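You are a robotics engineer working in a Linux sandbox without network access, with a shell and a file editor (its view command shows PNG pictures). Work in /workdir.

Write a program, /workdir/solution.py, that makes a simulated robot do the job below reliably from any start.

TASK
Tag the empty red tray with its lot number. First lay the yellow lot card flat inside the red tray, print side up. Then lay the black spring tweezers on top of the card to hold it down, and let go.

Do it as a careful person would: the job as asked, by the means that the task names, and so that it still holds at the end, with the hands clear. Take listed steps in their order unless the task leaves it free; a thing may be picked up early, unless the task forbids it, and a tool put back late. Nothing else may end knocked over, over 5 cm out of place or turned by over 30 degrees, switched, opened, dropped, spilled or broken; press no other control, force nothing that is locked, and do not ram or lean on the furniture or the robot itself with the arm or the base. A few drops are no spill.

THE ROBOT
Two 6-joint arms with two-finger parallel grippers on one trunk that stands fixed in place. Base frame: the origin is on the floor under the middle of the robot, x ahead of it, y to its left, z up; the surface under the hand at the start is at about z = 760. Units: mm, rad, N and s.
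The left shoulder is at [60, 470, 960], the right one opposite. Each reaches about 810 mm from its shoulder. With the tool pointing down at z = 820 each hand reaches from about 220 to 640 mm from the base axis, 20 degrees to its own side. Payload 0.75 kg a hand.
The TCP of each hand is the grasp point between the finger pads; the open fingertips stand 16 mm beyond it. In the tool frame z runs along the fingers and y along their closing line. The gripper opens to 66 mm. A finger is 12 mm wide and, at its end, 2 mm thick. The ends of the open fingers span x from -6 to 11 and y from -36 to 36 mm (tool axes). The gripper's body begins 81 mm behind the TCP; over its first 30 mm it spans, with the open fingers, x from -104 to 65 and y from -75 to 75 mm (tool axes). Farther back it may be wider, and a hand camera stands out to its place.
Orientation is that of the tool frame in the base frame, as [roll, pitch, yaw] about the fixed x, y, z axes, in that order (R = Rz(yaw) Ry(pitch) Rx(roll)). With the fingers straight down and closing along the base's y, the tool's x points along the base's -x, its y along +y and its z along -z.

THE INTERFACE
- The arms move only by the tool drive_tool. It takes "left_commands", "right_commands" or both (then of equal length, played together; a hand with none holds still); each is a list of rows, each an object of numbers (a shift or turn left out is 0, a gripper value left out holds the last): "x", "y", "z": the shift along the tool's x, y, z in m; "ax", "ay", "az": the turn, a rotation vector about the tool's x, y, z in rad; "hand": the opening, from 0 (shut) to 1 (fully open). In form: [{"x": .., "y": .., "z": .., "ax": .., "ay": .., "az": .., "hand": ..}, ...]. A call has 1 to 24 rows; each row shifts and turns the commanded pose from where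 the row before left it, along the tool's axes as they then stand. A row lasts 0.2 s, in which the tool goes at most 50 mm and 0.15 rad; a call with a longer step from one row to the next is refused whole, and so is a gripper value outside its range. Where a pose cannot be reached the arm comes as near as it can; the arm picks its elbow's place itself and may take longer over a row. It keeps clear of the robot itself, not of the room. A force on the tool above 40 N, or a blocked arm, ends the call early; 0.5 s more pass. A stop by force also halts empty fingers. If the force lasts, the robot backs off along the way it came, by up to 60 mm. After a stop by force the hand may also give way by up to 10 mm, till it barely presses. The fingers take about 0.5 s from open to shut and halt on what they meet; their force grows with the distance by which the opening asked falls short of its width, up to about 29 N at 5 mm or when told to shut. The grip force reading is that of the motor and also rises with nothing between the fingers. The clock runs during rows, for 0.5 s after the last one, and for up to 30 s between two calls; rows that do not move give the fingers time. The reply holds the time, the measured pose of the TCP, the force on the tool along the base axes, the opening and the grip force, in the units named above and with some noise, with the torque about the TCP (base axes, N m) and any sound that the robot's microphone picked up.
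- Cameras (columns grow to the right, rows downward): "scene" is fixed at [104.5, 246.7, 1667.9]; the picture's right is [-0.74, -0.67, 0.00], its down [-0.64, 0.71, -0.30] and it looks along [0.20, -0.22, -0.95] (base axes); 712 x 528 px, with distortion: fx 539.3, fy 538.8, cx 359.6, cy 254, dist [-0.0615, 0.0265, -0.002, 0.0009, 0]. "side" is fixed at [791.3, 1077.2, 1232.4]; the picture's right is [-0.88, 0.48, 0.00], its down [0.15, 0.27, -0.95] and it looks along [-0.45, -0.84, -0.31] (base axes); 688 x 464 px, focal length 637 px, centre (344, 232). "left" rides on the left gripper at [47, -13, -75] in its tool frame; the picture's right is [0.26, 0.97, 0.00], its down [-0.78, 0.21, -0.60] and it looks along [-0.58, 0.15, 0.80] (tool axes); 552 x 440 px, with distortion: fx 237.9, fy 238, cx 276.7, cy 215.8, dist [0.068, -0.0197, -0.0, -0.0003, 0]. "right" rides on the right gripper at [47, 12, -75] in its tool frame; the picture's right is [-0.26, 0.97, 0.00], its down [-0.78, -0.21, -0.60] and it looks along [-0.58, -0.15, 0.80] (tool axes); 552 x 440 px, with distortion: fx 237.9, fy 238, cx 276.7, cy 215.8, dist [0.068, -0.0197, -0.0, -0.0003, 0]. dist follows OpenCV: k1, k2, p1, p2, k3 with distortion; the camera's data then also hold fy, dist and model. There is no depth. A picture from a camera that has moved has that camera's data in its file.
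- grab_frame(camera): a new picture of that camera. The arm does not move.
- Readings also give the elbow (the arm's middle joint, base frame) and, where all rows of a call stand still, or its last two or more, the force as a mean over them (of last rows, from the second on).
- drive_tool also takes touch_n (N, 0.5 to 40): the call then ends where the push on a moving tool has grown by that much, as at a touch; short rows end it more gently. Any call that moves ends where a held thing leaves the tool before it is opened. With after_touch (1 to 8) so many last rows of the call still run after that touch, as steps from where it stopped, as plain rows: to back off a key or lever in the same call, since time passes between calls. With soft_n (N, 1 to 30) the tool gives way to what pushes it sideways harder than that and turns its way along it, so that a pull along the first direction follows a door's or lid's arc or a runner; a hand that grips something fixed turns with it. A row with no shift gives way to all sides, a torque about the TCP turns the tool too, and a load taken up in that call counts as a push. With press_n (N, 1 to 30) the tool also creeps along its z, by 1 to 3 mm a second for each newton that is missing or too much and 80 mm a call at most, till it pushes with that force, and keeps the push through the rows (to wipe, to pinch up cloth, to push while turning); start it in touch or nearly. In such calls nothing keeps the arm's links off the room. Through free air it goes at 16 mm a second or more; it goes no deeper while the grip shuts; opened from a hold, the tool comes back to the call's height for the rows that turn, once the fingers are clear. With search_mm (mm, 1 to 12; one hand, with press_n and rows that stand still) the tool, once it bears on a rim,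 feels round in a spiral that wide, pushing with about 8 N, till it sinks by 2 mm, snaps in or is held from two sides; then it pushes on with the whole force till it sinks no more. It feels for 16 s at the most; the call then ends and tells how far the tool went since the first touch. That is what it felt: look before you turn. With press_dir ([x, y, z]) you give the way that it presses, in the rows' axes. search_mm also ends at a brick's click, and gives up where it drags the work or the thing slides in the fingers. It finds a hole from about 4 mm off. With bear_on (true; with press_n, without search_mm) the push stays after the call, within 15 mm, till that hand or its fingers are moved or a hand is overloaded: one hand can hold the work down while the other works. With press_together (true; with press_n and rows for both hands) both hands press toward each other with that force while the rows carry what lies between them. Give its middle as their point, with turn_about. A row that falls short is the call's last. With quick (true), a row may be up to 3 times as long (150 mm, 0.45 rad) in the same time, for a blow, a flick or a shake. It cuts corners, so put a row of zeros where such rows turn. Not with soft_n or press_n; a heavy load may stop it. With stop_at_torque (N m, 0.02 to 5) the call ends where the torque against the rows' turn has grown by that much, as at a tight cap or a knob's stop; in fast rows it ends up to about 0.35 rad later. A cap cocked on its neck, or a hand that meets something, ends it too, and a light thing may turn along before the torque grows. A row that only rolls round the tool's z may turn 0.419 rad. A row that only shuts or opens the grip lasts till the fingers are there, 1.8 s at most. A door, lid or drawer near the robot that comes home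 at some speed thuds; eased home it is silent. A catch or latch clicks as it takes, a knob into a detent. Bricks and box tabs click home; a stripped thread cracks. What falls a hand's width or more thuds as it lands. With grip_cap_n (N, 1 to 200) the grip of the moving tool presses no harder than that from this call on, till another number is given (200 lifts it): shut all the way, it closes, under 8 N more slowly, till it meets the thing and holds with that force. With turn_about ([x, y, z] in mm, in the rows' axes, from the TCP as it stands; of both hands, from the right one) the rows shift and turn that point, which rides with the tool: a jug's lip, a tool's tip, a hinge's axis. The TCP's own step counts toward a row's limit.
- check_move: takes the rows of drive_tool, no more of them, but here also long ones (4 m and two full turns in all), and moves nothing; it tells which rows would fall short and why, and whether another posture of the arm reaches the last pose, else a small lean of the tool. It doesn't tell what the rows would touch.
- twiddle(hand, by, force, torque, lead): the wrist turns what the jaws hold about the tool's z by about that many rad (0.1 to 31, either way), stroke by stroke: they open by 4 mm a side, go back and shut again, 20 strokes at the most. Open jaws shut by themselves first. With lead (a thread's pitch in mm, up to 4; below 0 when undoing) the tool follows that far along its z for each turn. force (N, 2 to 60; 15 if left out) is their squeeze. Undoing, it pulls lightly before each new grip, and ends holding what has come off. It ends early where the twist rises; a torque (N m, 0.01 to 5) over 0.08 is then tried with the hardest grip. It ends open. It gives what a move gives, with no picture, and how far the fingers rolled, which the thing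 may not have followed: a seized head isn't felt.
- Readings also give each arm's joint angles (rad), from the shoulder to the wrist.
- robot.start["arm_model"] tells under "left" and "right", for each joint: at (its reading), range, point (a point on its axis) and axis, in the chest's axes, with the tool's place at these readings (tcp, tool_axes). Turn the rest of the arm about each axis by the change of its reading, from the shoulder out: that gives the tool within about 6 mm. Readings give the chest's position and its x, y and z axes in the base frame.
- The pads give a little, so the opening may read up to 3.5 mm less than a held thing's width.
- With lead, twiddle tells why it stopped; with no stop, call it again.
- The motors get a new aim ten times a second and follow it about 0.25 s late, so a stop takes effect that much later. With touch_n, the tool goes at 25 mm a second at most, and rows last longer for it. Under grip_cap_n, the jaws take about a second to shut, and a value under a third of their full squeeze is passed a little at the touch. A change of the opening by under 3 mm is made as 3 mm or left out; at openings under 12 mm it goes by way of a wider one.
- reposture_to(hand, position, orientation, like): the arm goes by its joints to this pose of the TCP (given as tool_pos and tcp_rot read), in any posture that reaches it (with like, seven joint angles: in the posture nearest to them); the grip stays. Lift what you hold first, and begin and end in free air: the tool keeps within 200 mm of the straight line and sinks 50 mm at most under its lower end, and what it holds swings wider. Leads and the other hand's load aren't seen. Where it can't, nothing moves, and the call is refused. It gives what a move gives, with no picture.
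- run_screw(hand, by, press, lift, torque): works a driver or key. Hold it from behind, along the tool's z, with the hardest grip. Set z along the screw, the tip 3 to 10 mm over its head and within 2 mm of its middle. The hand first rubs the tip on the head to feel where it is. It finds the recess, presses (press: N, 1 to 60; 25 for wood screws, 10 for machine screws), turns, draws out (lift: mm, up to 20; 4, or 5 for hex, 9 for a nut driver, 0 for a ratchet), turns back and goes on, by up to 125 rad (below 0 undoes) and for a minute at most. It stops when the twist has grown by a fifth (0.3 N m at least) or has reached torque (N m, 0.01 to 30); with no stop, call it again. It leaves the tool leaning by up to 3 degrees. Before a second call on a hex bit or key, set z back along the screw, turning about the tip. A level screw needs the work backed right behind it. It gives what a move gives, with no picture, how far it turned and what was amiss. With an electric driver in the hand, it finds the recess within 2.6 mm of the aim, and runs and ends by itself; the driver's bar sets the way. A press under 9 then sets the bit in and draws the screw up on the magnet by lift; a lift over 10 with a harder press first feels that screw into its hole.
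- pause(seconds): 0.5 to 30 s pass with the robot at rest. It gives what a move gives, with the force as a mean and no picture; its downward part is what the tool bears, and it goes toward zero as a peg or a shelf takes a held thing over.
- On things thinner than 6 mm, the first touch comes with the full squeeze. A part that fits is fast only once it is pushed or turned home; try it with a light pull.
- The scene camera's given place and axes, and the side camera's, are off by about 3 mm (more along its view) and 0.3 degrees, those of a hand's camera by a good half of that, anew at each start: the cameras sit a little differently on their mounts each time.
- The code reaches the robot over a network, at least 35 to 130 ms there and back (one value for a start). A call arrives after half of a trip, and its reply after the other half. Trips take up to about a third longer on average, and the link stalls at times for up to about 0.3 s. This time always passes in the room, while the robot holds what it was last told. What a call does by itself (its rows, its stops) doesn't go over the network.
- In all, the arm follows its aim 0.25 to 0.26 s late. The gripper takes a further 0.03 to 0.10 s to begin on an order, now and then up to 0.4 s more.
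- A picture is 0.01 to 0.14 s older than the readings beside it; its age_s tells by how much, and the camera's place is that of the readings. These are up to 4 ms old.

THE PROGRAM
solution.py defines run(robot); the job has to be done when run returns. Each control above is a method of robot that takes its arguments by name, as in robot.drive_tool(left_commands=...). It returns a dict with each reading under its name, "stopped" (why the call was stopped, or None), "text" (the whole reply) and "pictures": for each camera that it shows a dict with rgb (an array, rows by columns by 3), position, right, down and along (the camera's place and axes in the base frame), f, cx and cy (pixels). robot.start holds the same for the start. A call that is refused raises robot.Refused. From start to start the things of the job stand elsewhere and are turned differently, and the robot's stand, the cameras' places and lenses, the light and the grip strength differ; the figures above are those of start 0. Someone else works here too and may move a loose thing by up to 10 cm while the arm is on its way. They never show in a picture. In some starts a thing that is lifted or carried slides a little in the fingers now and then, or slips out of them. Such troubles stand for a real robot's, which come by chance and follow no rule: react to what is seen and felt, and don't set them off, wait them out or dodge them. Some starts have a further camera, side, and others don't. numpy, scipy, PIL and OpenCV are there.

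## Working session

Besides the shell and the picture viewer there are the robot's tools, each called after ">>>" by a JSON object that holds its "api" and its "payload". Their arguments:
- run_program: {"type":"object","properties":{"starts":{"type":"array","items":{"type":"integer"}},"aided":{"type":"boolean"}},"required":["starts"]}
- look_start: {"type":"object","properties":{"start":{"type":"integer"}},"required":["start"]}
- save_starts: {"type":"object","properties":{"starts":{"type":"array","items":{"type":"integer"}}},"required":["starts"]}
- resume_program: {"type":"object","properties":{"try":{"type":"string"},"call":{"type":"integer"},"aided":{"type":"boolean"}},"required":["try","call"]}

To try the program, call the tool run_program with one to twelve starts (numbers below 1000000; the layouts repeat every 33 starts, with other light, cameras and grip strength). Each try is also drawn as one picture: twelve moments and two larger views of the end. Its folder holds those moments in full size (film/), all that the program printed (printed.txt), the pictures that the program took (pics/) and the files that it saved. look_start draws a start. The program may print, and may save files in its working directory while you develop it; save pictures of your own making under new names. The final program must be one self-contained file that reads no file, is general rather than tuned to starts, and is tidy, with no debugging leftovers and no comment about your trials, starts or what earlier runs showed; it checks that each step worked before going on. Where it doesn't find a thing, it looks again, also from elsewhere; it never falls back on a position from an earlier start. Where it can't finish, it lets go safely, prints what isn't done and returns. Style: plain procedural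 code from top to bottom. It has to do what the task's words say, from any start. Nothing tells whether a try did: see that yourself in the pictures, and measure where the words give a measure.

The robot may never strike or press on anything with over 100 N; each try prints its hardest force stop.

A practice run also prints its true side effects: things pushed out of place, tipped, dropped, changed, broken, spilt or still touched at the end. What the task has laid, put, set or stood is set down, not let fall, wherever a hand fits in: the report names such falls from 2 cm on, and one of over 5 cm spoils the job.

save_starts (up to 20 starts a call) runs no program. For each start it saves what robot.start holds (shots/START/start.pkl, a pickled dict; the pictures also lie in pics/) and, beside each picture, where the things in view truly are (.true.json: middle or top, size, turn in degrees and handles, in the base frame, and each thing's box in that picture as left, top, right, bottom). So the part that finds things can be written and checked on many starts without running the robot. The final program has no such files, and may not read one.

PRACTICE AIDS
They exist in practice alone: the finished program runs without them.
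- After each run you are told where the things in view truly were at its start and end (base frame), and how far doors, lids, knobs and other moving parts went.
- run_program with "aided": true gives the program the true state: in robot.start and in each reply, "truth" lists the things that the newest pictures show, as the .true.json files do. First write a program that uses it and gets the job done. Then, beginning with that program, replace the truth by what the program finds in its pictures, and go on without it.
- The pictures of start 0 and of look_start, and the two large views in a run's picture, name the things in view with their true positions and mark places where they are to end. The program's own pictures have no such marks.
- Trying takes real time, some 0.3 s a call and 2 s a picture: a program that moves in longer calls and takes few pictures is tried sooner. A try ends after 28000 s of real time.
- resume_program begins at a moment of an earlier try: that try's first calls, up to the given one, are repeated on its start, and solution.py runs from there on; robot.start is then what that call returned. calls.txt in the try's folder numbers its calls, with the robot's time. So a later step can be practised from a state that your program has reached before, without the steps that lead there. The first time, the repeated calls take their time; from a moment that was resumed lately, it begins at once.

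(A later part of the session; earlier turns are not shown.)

>>> {"api": "run_program", "payload": {"starts": [511,512,513,514,515,516,517,518,519,520,521,522]}}

```text
start 511: the program ran to its end; ended at 95 s after 54 calls; force stops 0; side effects: none; picture: runs/039_start511/film.png
truly, at the start (base frame, mm): lot 041 route card middle [420.0, -133.0, 827.0], turned -90.0 degrees; red reject tray top [365.0, 80.0, 764.0], turned -27.0 degrees; tweezers middle [301.0, 275.0, 761.0], turned -174.0 degrees; tweezer leg middle [305.0, 275.0, 770.0], turned to 10.6 degrees (shut 11.0, open 0.0); red reject tray middle [365.0, 80.0, 780.0], turned -27.0 degrees; bench lamp switch middle [542.0, -80.0, 1090.0], turned to 12.0 degrees (shut -12.0, open 12.0); tare key middle [528.0, 110.0, 786.0], slid to -0.0 (shut 0.0, open 2.0); box of nitrile gloves middle [420.0, -193.0, 793.0], turned -90.0 degrees; bench scale middle [650.0, 190.0, 786.0], turned -90.0 degrees
truly, at the end (base frame, mm): lot 041 route card middle [368.0, 71.0, 765.0], turned -91.0 degrees; red reject tray top [365.0, 80.0, 764.0], turned -28.0 degrees; tweezers middle [371.0, 77.0, 767.0], turned -90.0 degrees; plastic separator sheet middle [430.0, -601.0, 800.0], turned -90.0 degrees; cardboard cover sheet middle [467.0, -571.0, 803.0], turned -90.0 degrees; plastic separator sheet middle [448.0, -605.0, 779.0], turned -90.0 degrees; circuit board panel middle [365.0, -435.0, 769.0], turned 179.0 degrees; circuit board panel middle [540.0, -435.0, 769.0], turned 180.0 degrees
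truly, parts that move: tweezer leg turns from 11 (shut) to 0 (open) degrees: 10.6 at the start, 10.6 to 10.7 on the way, 10.6 at the end; bench lamp switch turns from -12 (shut) to 12 (open) degrees: 12 at the start, 12 to 12 on the way, 12 at the end; tare key slides from 0 (shut) to 2 (open) mm: -0 at the start, -0 to -0 on the way, -0 at the end
The card lies in the tray and the tweezers lie on it.

start 512: the program ran to its end; ended at 93 s after 53 calls; force stops 0; side effects: none; picture: runs/039_start512/film.png
truly, at the start (base frame, mm): lot 041 route card middle [420.0, -83.0, 827.0], turned -90.0 degrees; red reject tray top [368.0, 157.0, 764.0], turned 6.0 degrees; tweezers middle [442.0, 360.0, 761.0], turned 25.0 degrees; bench lamp switch middle [542.0, -30.0, 1090.0], turned to 12.0 degrees (shut -12.0, open 12.0); box of nitrile gloves middle [420.0, -143.0, 793.0], turned -90.0 degrees; red reject tray middle [368.0, 157.0, 780.0], turned 6.0 degrees; tweezer leg middle [439.0, 358.0, 770.0], turned to 10.6 degrees (shut 11.0, open 0.0); tare key middle [528.0, 160.0, 786.0], slid to -0.0 (shut 0.0, open 2.0); bench scale middle [650.0, 240.0, 786.0], turned -90.0 degrees; circuit board panel middle [365.0, -385.0, 769.0], turned 179.0 degrees
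truly, at the end (base frame, mm): lot 041 route card middle [370.0, 135.0, 765.0], turned -83.0 degrees; red reject tray top [368.0, 157.0, 764.0], turned 6.0 degrees; tweezers middle [366.0, 149.0, 767.0], turned 99.0 degrees; plastic separator sheet middle [429.0, -551.0, 800.0], turned -90.0 degrees; cardboard cover sheet middle [466.0, -521.0, 803.0], turned -90.0 degrees; plastic separator sheet middle [448.0, -556.0, 779.0], turned -90.0 degrees; circuit board panel middle [365.0, -385.0, 769.0], turned 179.0 degrees; circuit board panel middle [540.0, -385.0, 769.0], turned 180.0 degrees
truly, parts that move: bench lamp switch turns from -12 (shut) to 12 (open) degrees: 12 at the start, 12 to 12 on the way, 12 at the end; tweezer leg turns from 11 (shut) to 0 (open) degrees: 10.6 at the start, 10.1 to 10.6 on the way, 10.6 at the end; tare key slides from 0 (shut) to 2 (open) mm: -0 at the start, -0 to -0 on the way, -0 at the end
The card lies in the tray and the tweezers lie on it.

start 513: the program ran to its end; ended at 90 s after 50 calls; force stops 0; side effects: none; picture: runs/039_start513/film.png
truly, at the start (base frame, mm): lot 041 route card middle [420.0, -83.0, 827.0], turned -90.0 degrees; red reject tray top [373.0, 135.0, 764.0], turned 78.0 degrees; tweezers middle [434.0, 343.0, 761.0], turned -55.0 degrees; tweezer leg middle [432.0, 346.0, 770.0], turned to 10.6 degrees (shut 11.0, open 0.0); bench lamp switch middle [542.0, -30.0, 1090.0], turned to 12.0 degrees (shut -12.0, open 12.0); red reject tray middle [373.0, 135.0, 780.0], turned 78.0 degrees; tare key middle [528.0, 160.0, 786.0], slid to -0.0 (shut 0.0, open 2.0); box of nitrile gloves middle [420.0, -143.0, 793.0], turned -90.0 degrees; bench scale middle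 [650.0, 240.0, 786.0], turned -90.0 degrees; circuit board panel middle [365.0, -385.0, 769.0], turned 179.0 degrees
truly, at the end (base frame, mm): lot 041 route card middle [368.0, 112.0, 765.0], turned -103.0 degrees; red reject tray top [373.0, 135.0, 764.0], turned 78.0 degrees; tweezers middle [369.0, 114.0, 767.0], turned -103.0 degrees; plastic separator sheet middle [430.0, -551.0, 800.0], turned -90.0 degrees; cardboard cover sheet middle [467.0, -521.0, 803.0], turned -90.0 degrees; plastic separator sheet middle [448.0, -555.0, 779.0], turned -90.0 degrees; circuit board panel middle [365.0, -385.0, 769.0], turned 179.0 degrees; circuit board panel middle [540.0, -385.0, 769.0], turned 180.0 degrees
truly, parts that move: tweezer leg turns from 11 (shut) to 0 (open) degrees: 10.6 at the start, 10.5 to 10.6 on the way, 10.6 at the end; bench lamp switch turns from -12 (shut) to 12 (open) degrees: 12 at the start, 12 to 12 on the way, 12 at the end; tare key slides from 0 (shut) to 2 (open) mm: -0 at the start, -0 to -0 on the way, -0 at the end
The card lies in the tray and the tweezers lie on it.

start 514: the program ran to its end; ended at 131 s after 73 calls; force stops 0; side effects: none; picture: runs/039_start514/film.png
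truly, at the start (base frame, mm): lot 041 route card middle [420.0, -133.0, 827.0], turned -90.0 degrees; red reject tray top [378.0, 58.0, 764.0], turned 19.0 degrees; tweezers middle [388.0, 287.0, 761.0], turned -81.0 degrees; bench lamp switch middle [542.0, -80.0, 1090.0], turned to 12.0 degrees (shut -12.0, open 12.0); box of nitrile gloves middle [420.0, -193.0, 793.0], turned -90.0 degrees; red reject tray middle [378.0, 58.0, 780.0], turned 19.0 degrees; tweezer leg middle [387.0, 290.0, 770.0], turned to 10.6 degrees (shut 11.0, open 0.0); tare key middle [528.0, 110.0, 786.0], slid to -0.0 (shut 0.0, open 2.0); bench scale middle [650.0, 190.0, 786.0], turned -90.0 degrees; reject stamp middle [720.0, -60.0, 795.0], turned -90.0 degrees; pass stamp middle [720.0, 20.0, 795.0], turned -90.0 degrees; circuit board panel middle [540.0, -435.0, 769.0], turned 180.0 degrees
truly, at the end (base frame, mm): lot 041 route card middle [384.0, 32.0, 765.0], turned -68.0 degrees; red reject tray top [378.0, 58.0, 764.0], turned 19.0 degrees; tweezers middle [381.0, 36.0, 767.0], turned -68.0 degrees; plastic separator sheet middle [430.0, -601.0, 800.0], turned -90.0 degrees; cardboard cover sheet middle [467.0, -571.0, 803.0], turned -90.0 degrees; circuit board panel middle [540.0, -435.0, 769.0], turned 180.0 degrees
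truly, parts that move: bench lamp switch turns from -12 (shut) to 12 (open) degrees: 12 at the start, 12 to 12 on the way, 12 at the end; tweezer leg turns from 11 (shut) to 0 (open) degrees: 10.6 at the start, 8.7 to 10.6 on the way, 10.6 at the end; tare key slides from 0 (shut) to 2 (open) mm: -0 at the start, -0 to -0 on the way, -0 at the end
Setback: the card has been moved
The card lies in the tray and the tweezers lie on it.

start 515: the program ran to its end; ended at 117 s after 62 calls; force stops 0; side effects: none; picture: runs/039_start515/film.png
truly, at the start (base frame, mm): lot 041 route card middle [420.0, -83.0, 827.0], turned -90.0 degrees; red reject tray top [385.0, 102.0, 764.0], turned 101.0 degrees; tweezers middle [400.0, 268.0, 761.0], turned -13.0 degrees; box of nitrile gloves middle [420.0, -143.0, 793.0], turned -90.0 degrees; bench lamp switch middle [542.0, -30.0, 1090.0], turned to 12.0 degrees (shut -12.0, open 12.0); red reject tray middle [385.0, 102.0, 780.0], turned 101.0 degrees; tweezer leg middle [396.0, 269.0, 770.0], turned to 10.6 degrees (shut 11.0, open 0.0); tare key middle [528.0, 160.0, 786.0], slid to -0.0 (shut 0.0, open 2.0); bench scale middle [650.0, 240.0, 786.0], turned -90.0 degrees; pass stamp middle [720.0, 70.0, 795.0], turned -90.0 degrees; reject stamp middle [720.0, -10.0, 795.0], turned -90.0 degrees
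truly, at the end (base frame, mm): lot 041 route card middle [392.0, 76.0, 765.0], turned -78.0 degrees; red reject tray top [385.0, 102.0, 764.0], turned 101.0 degrees; tweezers middle [386.0, 78.0, 767.0], turned -75.0 degrees; plastic separator sheet middle [429.0, -551.0, 800.0], turned -90.0 degrees; cardboard cover sheet middle [466.0, -521.0, 803.0], turned -90.0 degrees
truly, parts that move: bench lamp switch turns from -12 (shut) to 12 (open) degrees: 12 at the start, 12 to 12 on the way, 12 at the end; tweezer leg turns from 11 (shut) to 0 (open) degrees: 10.6 at the start, 7.3 to 10.7 on the way, 10.6 at the end; tare key slides from 0 (shut) to 2 (open) mm: -0 at the start, -0 to -0 on the way, -0 at the end
Setback: the tweezers are no longer where they were
The card lies in the tray and the tweezers lie on it.

start 516: the program ran to its end; ended at 138 s after 74 calls; force stops 0; side effects: none; picture: runs/039_start516/film.png
truly, at the start (base frame, mm): lot 041 route card middle [420.0, -83.0, 827.0], turned -90.0 degrees; red reject tray top [398.0, 89.0, 764.0], turned -5.0 degrees; tweezers middle [493.0, 324.0, 761.0], turned 84.0 degrees; bench lamp switch middle [542.0, -30.0, 1090.0], turned to 12.0 degrees (shut -12.0, open 12.0); box of nitrile gloves middle [420.0, -143.0, 793.0], turned -90.0 degrees; red reject tray middle [398.0, 89.0, 780.0], turned -5.0 degrees; tare key middle [528.0, 160.0, 786.0], slid to -0.0 (shut 0.0, open 2.0); tweezer leg middle [493.0, 320.0, 770.0], turned to 10.6 degrees (shut 11.0, open 0.0); circuit board panel middle [365.0, -385.0, 769.0], turned 179.0 degrees; bench scale middle [650.0, 240.0, 786.0], turned -90.0 degrees; circuit board panel middle [540.0, -385.0, 769.0],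 turned 180.0 degrees; reject stamp middle [720.0, -10.0, 795.0], turned -90.0 degrees
truly, at the end (base frame, mm): lot 041 route card middle [401.0, 69.0, 765.0], turned -95.0 degrees; red reject tray top [398.0, 89.0, 764.0], turned -5.0 degrees; tweezers middle [398.0, 80.0, 767.0], turned 86.0 degrees; plastic separator sheet middle [429.0, -551.0, 800.0], turned -90.0 degrees; cardboard cover sheet middle [466.0, -521.0, 803.0], turned -90.0 degrees; circuit board panel middle [365.0, -385.0, 769.0], turned 179.0 degrees; circuit board panel middle [540.0, -385.0, 769.0], turned 180.0 degrees
truly, parts that move: bench lamp switch turns from -12 (shut) to 12 (open) degrees: 12 at the start, 12 to 12 on the way, 12 at the end; tare key slides from 0 (shut) to 2 (open) mm: -0 at the start, -0 to -0 on the way, -0 at the end; tweezer leg turns from 11 (shut) to 0 (open) degrees: 10.6 at the start, 8.2 to 10.6 on the way, 10.6 at the end; top pedestal drawer slides from 0 (shut) to 455 (open) mm: 0 at the start, 0 to 0 on the way, 0 at the end
The card lies in the tray and the tweezers lie on it.

start 517: the program ran to its end; ended at 132 s after 73 calls; force stops 0; side effects: none; picture: runs/039_start517/film.png
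truly, at the start (base frame, mm): lot 041 route card middle [420.0, -83.0, 827.0], turned -90.0 degrees; red reject tray top [362.0, 147.0, 764.0], turned -92.0 degrees; tweezers middle [367.0, 325.0, 761.0], turned -171.0 degrees; tweezer leg middle [370.0, 326.0, 770.0], turned to 10.6 degrees (shut 11.0, open 0.0); red reject tray middle [362.0, 147.0, 780.0], turned -92.0 degrees; bench lamp switch middle [542.0, -30.0, 1090.0], turned to 12.0 degrees (shut -12.0, open 12.0); tare key middle [528.0, 160.0, 786.0], slid to -0.0 (shut 0.0, open 2.0); box of nitrile gloves middle [420.0, -143.0, 793.0], turned -90.0 degrees; bench scale middle [650.0, 240.0, 786.0], turned -90.0 degrees
truly, at the end (base frame, mm): lot 041 route card middle [365.0, 120.0, 765.0], turned -92.0 degrees; red reject tray top [362.0, 147.0, 764.0], turned -92.0 degrees; tweezers middle [361.0, 127.0, 767.0], turned -92.0 degrees; plastic separator sheet middle [429.0, -551.0, 800.0], turned -90.0 degrees; cardboard cover sheet middle [466.0, -521.0, 803.0], turned -90.0 degrees
truly, parts that move: tweezer leg turns from 11 (shut) to 0 (open) degrees: 10.6 at the start, 10.2 to 10.6 on the way, 10.6 at the end; bench lamp switch turns from -12 (shut) to 12 (open) degrees: 12 at the start, 12 to 12 on the way, 12 at the end; tare key slides from 0 (shut) to 2 (open) mm: -0 at the start, -0 to -0 on the way, -0 at the end
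Setback: the card has been moved
The card lies in the tray and the tweezers lie on it.

start 518: the program ran to its end; ended at 129 s after 71 calls; force stops 0; side effects: none; picture: runs/039_start518/film.png
truly, at the start (base frame, mm): lot 041 route card middle [420.0, -83.0, 827.0], turned -90.0 degrees; red reject tray top [365.0, 126.0, 764.0], turned -103.0 degrees; tweezers middle [434.0, 327.0, 761.0], turned -65.0 degrees; bench lamp switch middle [542.0, -30.0, 1090.0], turned to 12.0 degrees (shut -12.0, open 12.0); tweezer leg middle [432.0, 330.0, 770.0], turned to 10.6 degrees (shut 11.0, open 0.0); box of nitrile gloves middle [420.0, -143.0, 793.0], turned -90.0 degrees; tare key middle [528.0, 160.0, 786.0], slid to -0.0 (shut 0.0, open 2.0); red reject tray middle [365.0, 126.0, 780.0], turned -103.0 degrees; bench scale middle [650.0, 240.0, 786.0], turned -90.0 degrees
truly, at the end (base frame, mm): lot 041 route card middle [367.0, 101.0, 765.0], turned -103.0 degrees; red reject tray top [365.0, 126.0, 764.0], turned -103.0 degrees; tweezers middle [367.0, 103.0, 767.0], turned -104.0 degrees; plastic separator sheet middle [430.0, -551.0, 800.0], turned -90.0 degrees; cardboard cover sheet middle [467.0, -521.0, 803.0], turned -90.0 degrees; circuit board panel middle [365.0, -385.0, 769.0], turned 179.0 degrees
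truly, parts that move: bench lamp switch turns from -12 (shut) to 12 (open) degrees: 12 at the start, 12 to 12 on the way, 12 at the end; tweezer leg turns from 11 (shut) to 0 (open) degrees: 10.6 at the start, 10.5 to 10.7 on the way, 10.6 at the end; tare key slides from 0 (shut) to 2 (open) mm: -0 at the start, -0 to -0 on the way, -0 at the end
Setback: the card has been moved
The card lies in the tray and the tweezers lie on it.

start 519: the program ran to its end; ended at 132 s after 73 calls; force stops 0; side effects: none; picture: runs/039_start519/film.png
truly, at the start (base frame, mm): lot 041 route card middle [420.0, -83.0, 827.0], turned -90.0 degrees; red reject tray top [367.0, 129.0, 764.0], turned -111.0 degrees; tweezers middle [393.0, 339.0, 761.0], turned 104.0 degrees; red reject tray middle [367.0, 129.0, 780.0], turned -111.0 degrees; tweezer leg middle [394.0, 336.0, 770.0], turned to 10.6 degrees (shut 11.0, open 0.0); tare key middle [528.0, 160.0, 786.0], slid to -0.0 (shut 0.0, open 2.0); bench lamp switch middle [542.0, -30.0, 1090.0], turned to 12.0 degrees (shut -12.0, open 12.0); box of nitrile gloves middle [420.0, -143.0, 793.0], turned -90.0 degrees; bench scale middle [650.0, 240.0, 786.0], turned -90.0 degrees; pass stamp middle [720.0, 70.0, 795.0], turned -90.0 degrees; circuit board panel middle [365.0, -385.0, 769.0], turned 179.0 degrees
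truly, at the end (base frame, mm): lot 041 route card middle [373.0, 110.0, 765.0], turned -90.0 degrees; red reject tray top [367.0, 129.0, 764.0], turned -111.0 degrees; tweezers middle [377.0, 120.0, 767.0], turned 90.0 degrees; plastic separator sheet middle [429.0, -551.0, 800.0], turned -90.0 degrees; cardboard cover sheet middle [466.0, -521.0, 803.0], turned -90.0 degrees; plastic separator sheet middle [448.0, -556.0, 779.0], turned -90.0 degrees; circuit board panel middle [365.0, -385.0, 769.0], turned 179.0 degrees
truly, parts that move: tweezer leg turns from 11 (shut) to 0 (open) degrees: 10.6 at the start, 10.4 to 10.6 on the way, 10.6 at the end; tare key slides from 0 (shut) to 2 (open) mm: -0 at the start, -0 to -0 on the way, -0 at the end; bench lamp switch turns from -12 (shut) to 12 (open) degrees: 12 at the start, 12 to 12 on the way, 12 at the end
Setback: the card has been moved
The card lies in the tray and the tweezers lie on it.

start 520: the program ran to its end; ended at 125 s after 72 calls; force stops 0; side effects: none; picture: runs/039_start520/film.png
truly, at the start (base frame, mm): lot 041 route card middle [420.0, -83.0, 827.0], turned -90.0 degrees; red reject tray top [387.0, 139.0, 764.0], turned 80.0 degrees; tweezers middle [427.0, 331.0, 761.0], turned 119.0 degrees; tweezer leg middle [428.0, 328.0, 770.0], turned to 10.6 degrees (shut 11.0, open 0.0); red reject tray middle [387.0, 139.0, 780.0], turned 80.0 degrees; bench lamp switch middle [542.0, -30.0, 1090.0], turned to 12.0 degrees (shut -12.0, open 12.0); tare key middle [528.0, 160.0, 786.0], slid to -0.0 (shut 0.0, open 2.0); box of nitrile gloves middle [420.0, -143.0, 793.0], turned -90.0 degrees; bench scale middle [650.0, 240.0, 786.0], turned -90.0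 degrees; pass stamp middle [720.0, 70.0, 795.0], turned -90.0 degrees
truly, at the end (base frame, mm): lot 041 route card middle [388.0, 115.0, 765.0], turned -100.0 degrees; red reject tray top [387.0, 139.0, 764.0], turned 80.0 degrees; tweezers middle [392.0, 126.0, 767.0], turned 80.0 degrees; plastic separator sheet middle [430.0, -551.0, 800.0], turned -90.0 degrees; plastic separator sheet middle [448.0, -555.0, 779.0], turned -90.0 degrees; cardboard cover sheet middle [467.0, -521.0, 803.0], turned -90.0 degrees; circuit board panel middle [365.0, -385.0, 769.0], turned 179.0 degrees
truly, parts that move: tweezer leg turns from 11 (shut) to 0 (open) degrees: 10.6 at the start, 10.5 to 10.7 on the way, 10.6 at the end; bench lamp switch turns from -12 (shut) to 12 (open) degrees: 12 at the start, 12 to 12 on the way, 12 at the end; tare key slides from 0 (shut) to 2 (open) mm: -0 at the start, -0 to -0 on the way, -0 at the end
Setback: the card has been moved
The card lies in the tray and the tweezers lie on it.

start 521: the program ran to its end; ended at 89 s after 49 calls; force stops 0; side effects: none; picture: runs/039_start521/film.png
truly, at the start (base frame, mm): lot 041 route card middle [420.0, -83.0, 827.0], turned -90.0 degrees; red reject tray top [354.0, 105.0, 764.0], turned -102.0 degrees; tweezers middle [326.0, 294.0, 761.0], turned 57.0 degrees; red reject tray middle [354.0, 105.0, 780.0], turned -102.0 degrees; bench lamp switch middle [542.0, -30.0, 1090.0], turned to 12.0 degrees (shut -12.0, open 12.0); box of nitrile gloves middle [420.0, -143.0, 793.0], turned -90.0 degrees; tweezer leg middle [324.0, 291.0, 770.0], turned to 10.6 degrees (shut 11.0, open 0.0); tare key middle [528.0, 160.0, 786.0], slid to -0.0 (shut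 0.0, open 2.0); bench scale middle [650.0, 240.0, 786.0], turned -90.0 degrees; circuit board panel middle [365.0, -385.0, 769.0], turned 179.0 degrees; pass stamp middle [720.0, 70.0, 795.0], turned -90.0 degrees; circuit board panel middle [540.0, -385.0, 769.0], turned 180.0 degrees; reject stamp middle [720.0, -10.0, 795.0], turned -90.0 degrees
truly, at the end (base frame, mm): lot 041 route card middle [353.0, 80.0, 765.0], turned -103.0 degrees; red reject tray top [354.0, 105.0, 764.0], turned -102.0 degrees; tweezers middle [359.0, 90.0, 767.0], turned 77.0 degrees; plastic separator sheet middle [429.0, -551.0, 800.0], turned -90.0 degrees; cardboard cover sheet middle [466.0, -521.0, 803.0], turned -90.0 degrees; circuit board panel middle [365.0, -385.0, 769.0], turned 179.0 degrees
truly, parts that move: bench lamp switch turns from -12 (shut) to 12 (open) degrees: 12 at the start, 12 to 12 on the way, 12 at the end; tweezer leg turns from 11 (shut) to 0 (open) degrees: 10.6 at the start, 9.7 to 10.7 on the way, 10.6 at the end; tare key slides from 0 (shut) to 2 (open) mm: -0 at the start, -0 to -0 on the way, -0 at the end
The card lies in the tray and the tweezers lie on it.

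start 522: the program ran to its end; ended at 89 s after 49 calls; force stops 0; side effects: none; picture: runs/039_start522/film.png
truly, at the start (base frame, mm): lot 041 route card middle [420.0, -133.0, 827.0], turned -90.0 degrees; red reject tray top [359.0, 38.0, 764.0], turned -4.0 degrees; tweezers middle [378.0, 266.0, 761.0], turned 55.0 degrees; bench lamp switch middle [542.0, -80.0, 1090.0], turned to 12.0 degrees (shut -12.0, open 12.0); box of nitrile gloves middle [420.0, -193.0, 793.0], turned -90.0 degrees; red reject tray middle [359.0, 38.0, 780.0], turned -4.0 degrees; tweezer leg middle [376.0, 263.0, 770.0], turned to 10.6 degrees (shut 11.0, open 0.0); tare key middle [528.0, 110.0, 786.0], slid to -0.0 (shut 0.0, open 2.0); bench scale middle [650.0, 190.0, 786.0], turned -90.0 degrees; circuit board panel middle [365.0, -435.0, 769.0], turned 179.0 degrees
truly, at the end (base frame, mm): lot 041 route card middle [356.0, 17.0, 765.0], turned -93.0 degrees; red reject tray top [359.0, 38.0, 764.0], turned -4.0 degrees; tweezers middle [357.0, 26.0, 767.0], turned 87.0 degrees; plastic separator sheet middle [429.0, -601.0, 800.0], turned -90.0 degrees; cardboard cover sheet middle [466.0, -571.0, 803.0], turned -90.0 degrees; circuit board panel middle [365.0, -435.0, 769.0], turned 179.0 degrees
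truly, parts that move: bench lamp switch turns from -12 (shut) to 12 (open) degrees: 12 at the start, 12 to 12 on the way, 12 at the end; tweezer leg turns from 11 (shut) to 0 (open) degrees: 10.6 at the start, 9.6 to 10.6 on the way, 10.6 at the end; tare key slides from 0 (shut) to 2 (open) mm: -0 at the start, -0 to -0 on the way, -0 at the end
The card lies in the tray and the tweezers lie on it.
```

```bash
cd /workdir && cat > ends.py <<'E'
import sys,glob,numpy as np,cv2
from PIL import Image
T=[]
for d in sorted(glob.glob(f'runs/{int(sys.argv[1]):03d}_start*')):
    f=sorted(glob.glob(d+'/pics/*_scene.png'))[-1]
    im=np.array(Image.open(f).convert('RGB')); r,g,b=np.moveaxis(im.astype(int),2,0)
    m=((r-np.maximum(g,b))>0.25*r+10).astype(np.uint8)
    n,lab,st,c=cv2.connectedComponentsWithStats(m); k=1+st[1:,4].argmax(); x,y=st[k,0]+st[k,2]//2,st[k,1]+st[k,3]//2
    t=cv2.resize(np.pad(im,((95,95),(95,95),(0,0)))[y:y+190,x:x+190],(342,342),interpolation=cv2.INTER_CUBIC)
    cv2.putText(t,d.split('start')[1],(4,20),0,0.7,(255,255,255),2); T.append(t)
while len(T)%4: T.append(T[0]*0)
Image.fromarray(np.vstack([np.hstack(T[i:i+4]) for i in range(0,len(T),4)])).save('v/a.png')
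E
python3 ends.py 39; grep -h -i "hardest\|thud" runs/039*/printed.txt | head
```

```text
(no output)
```

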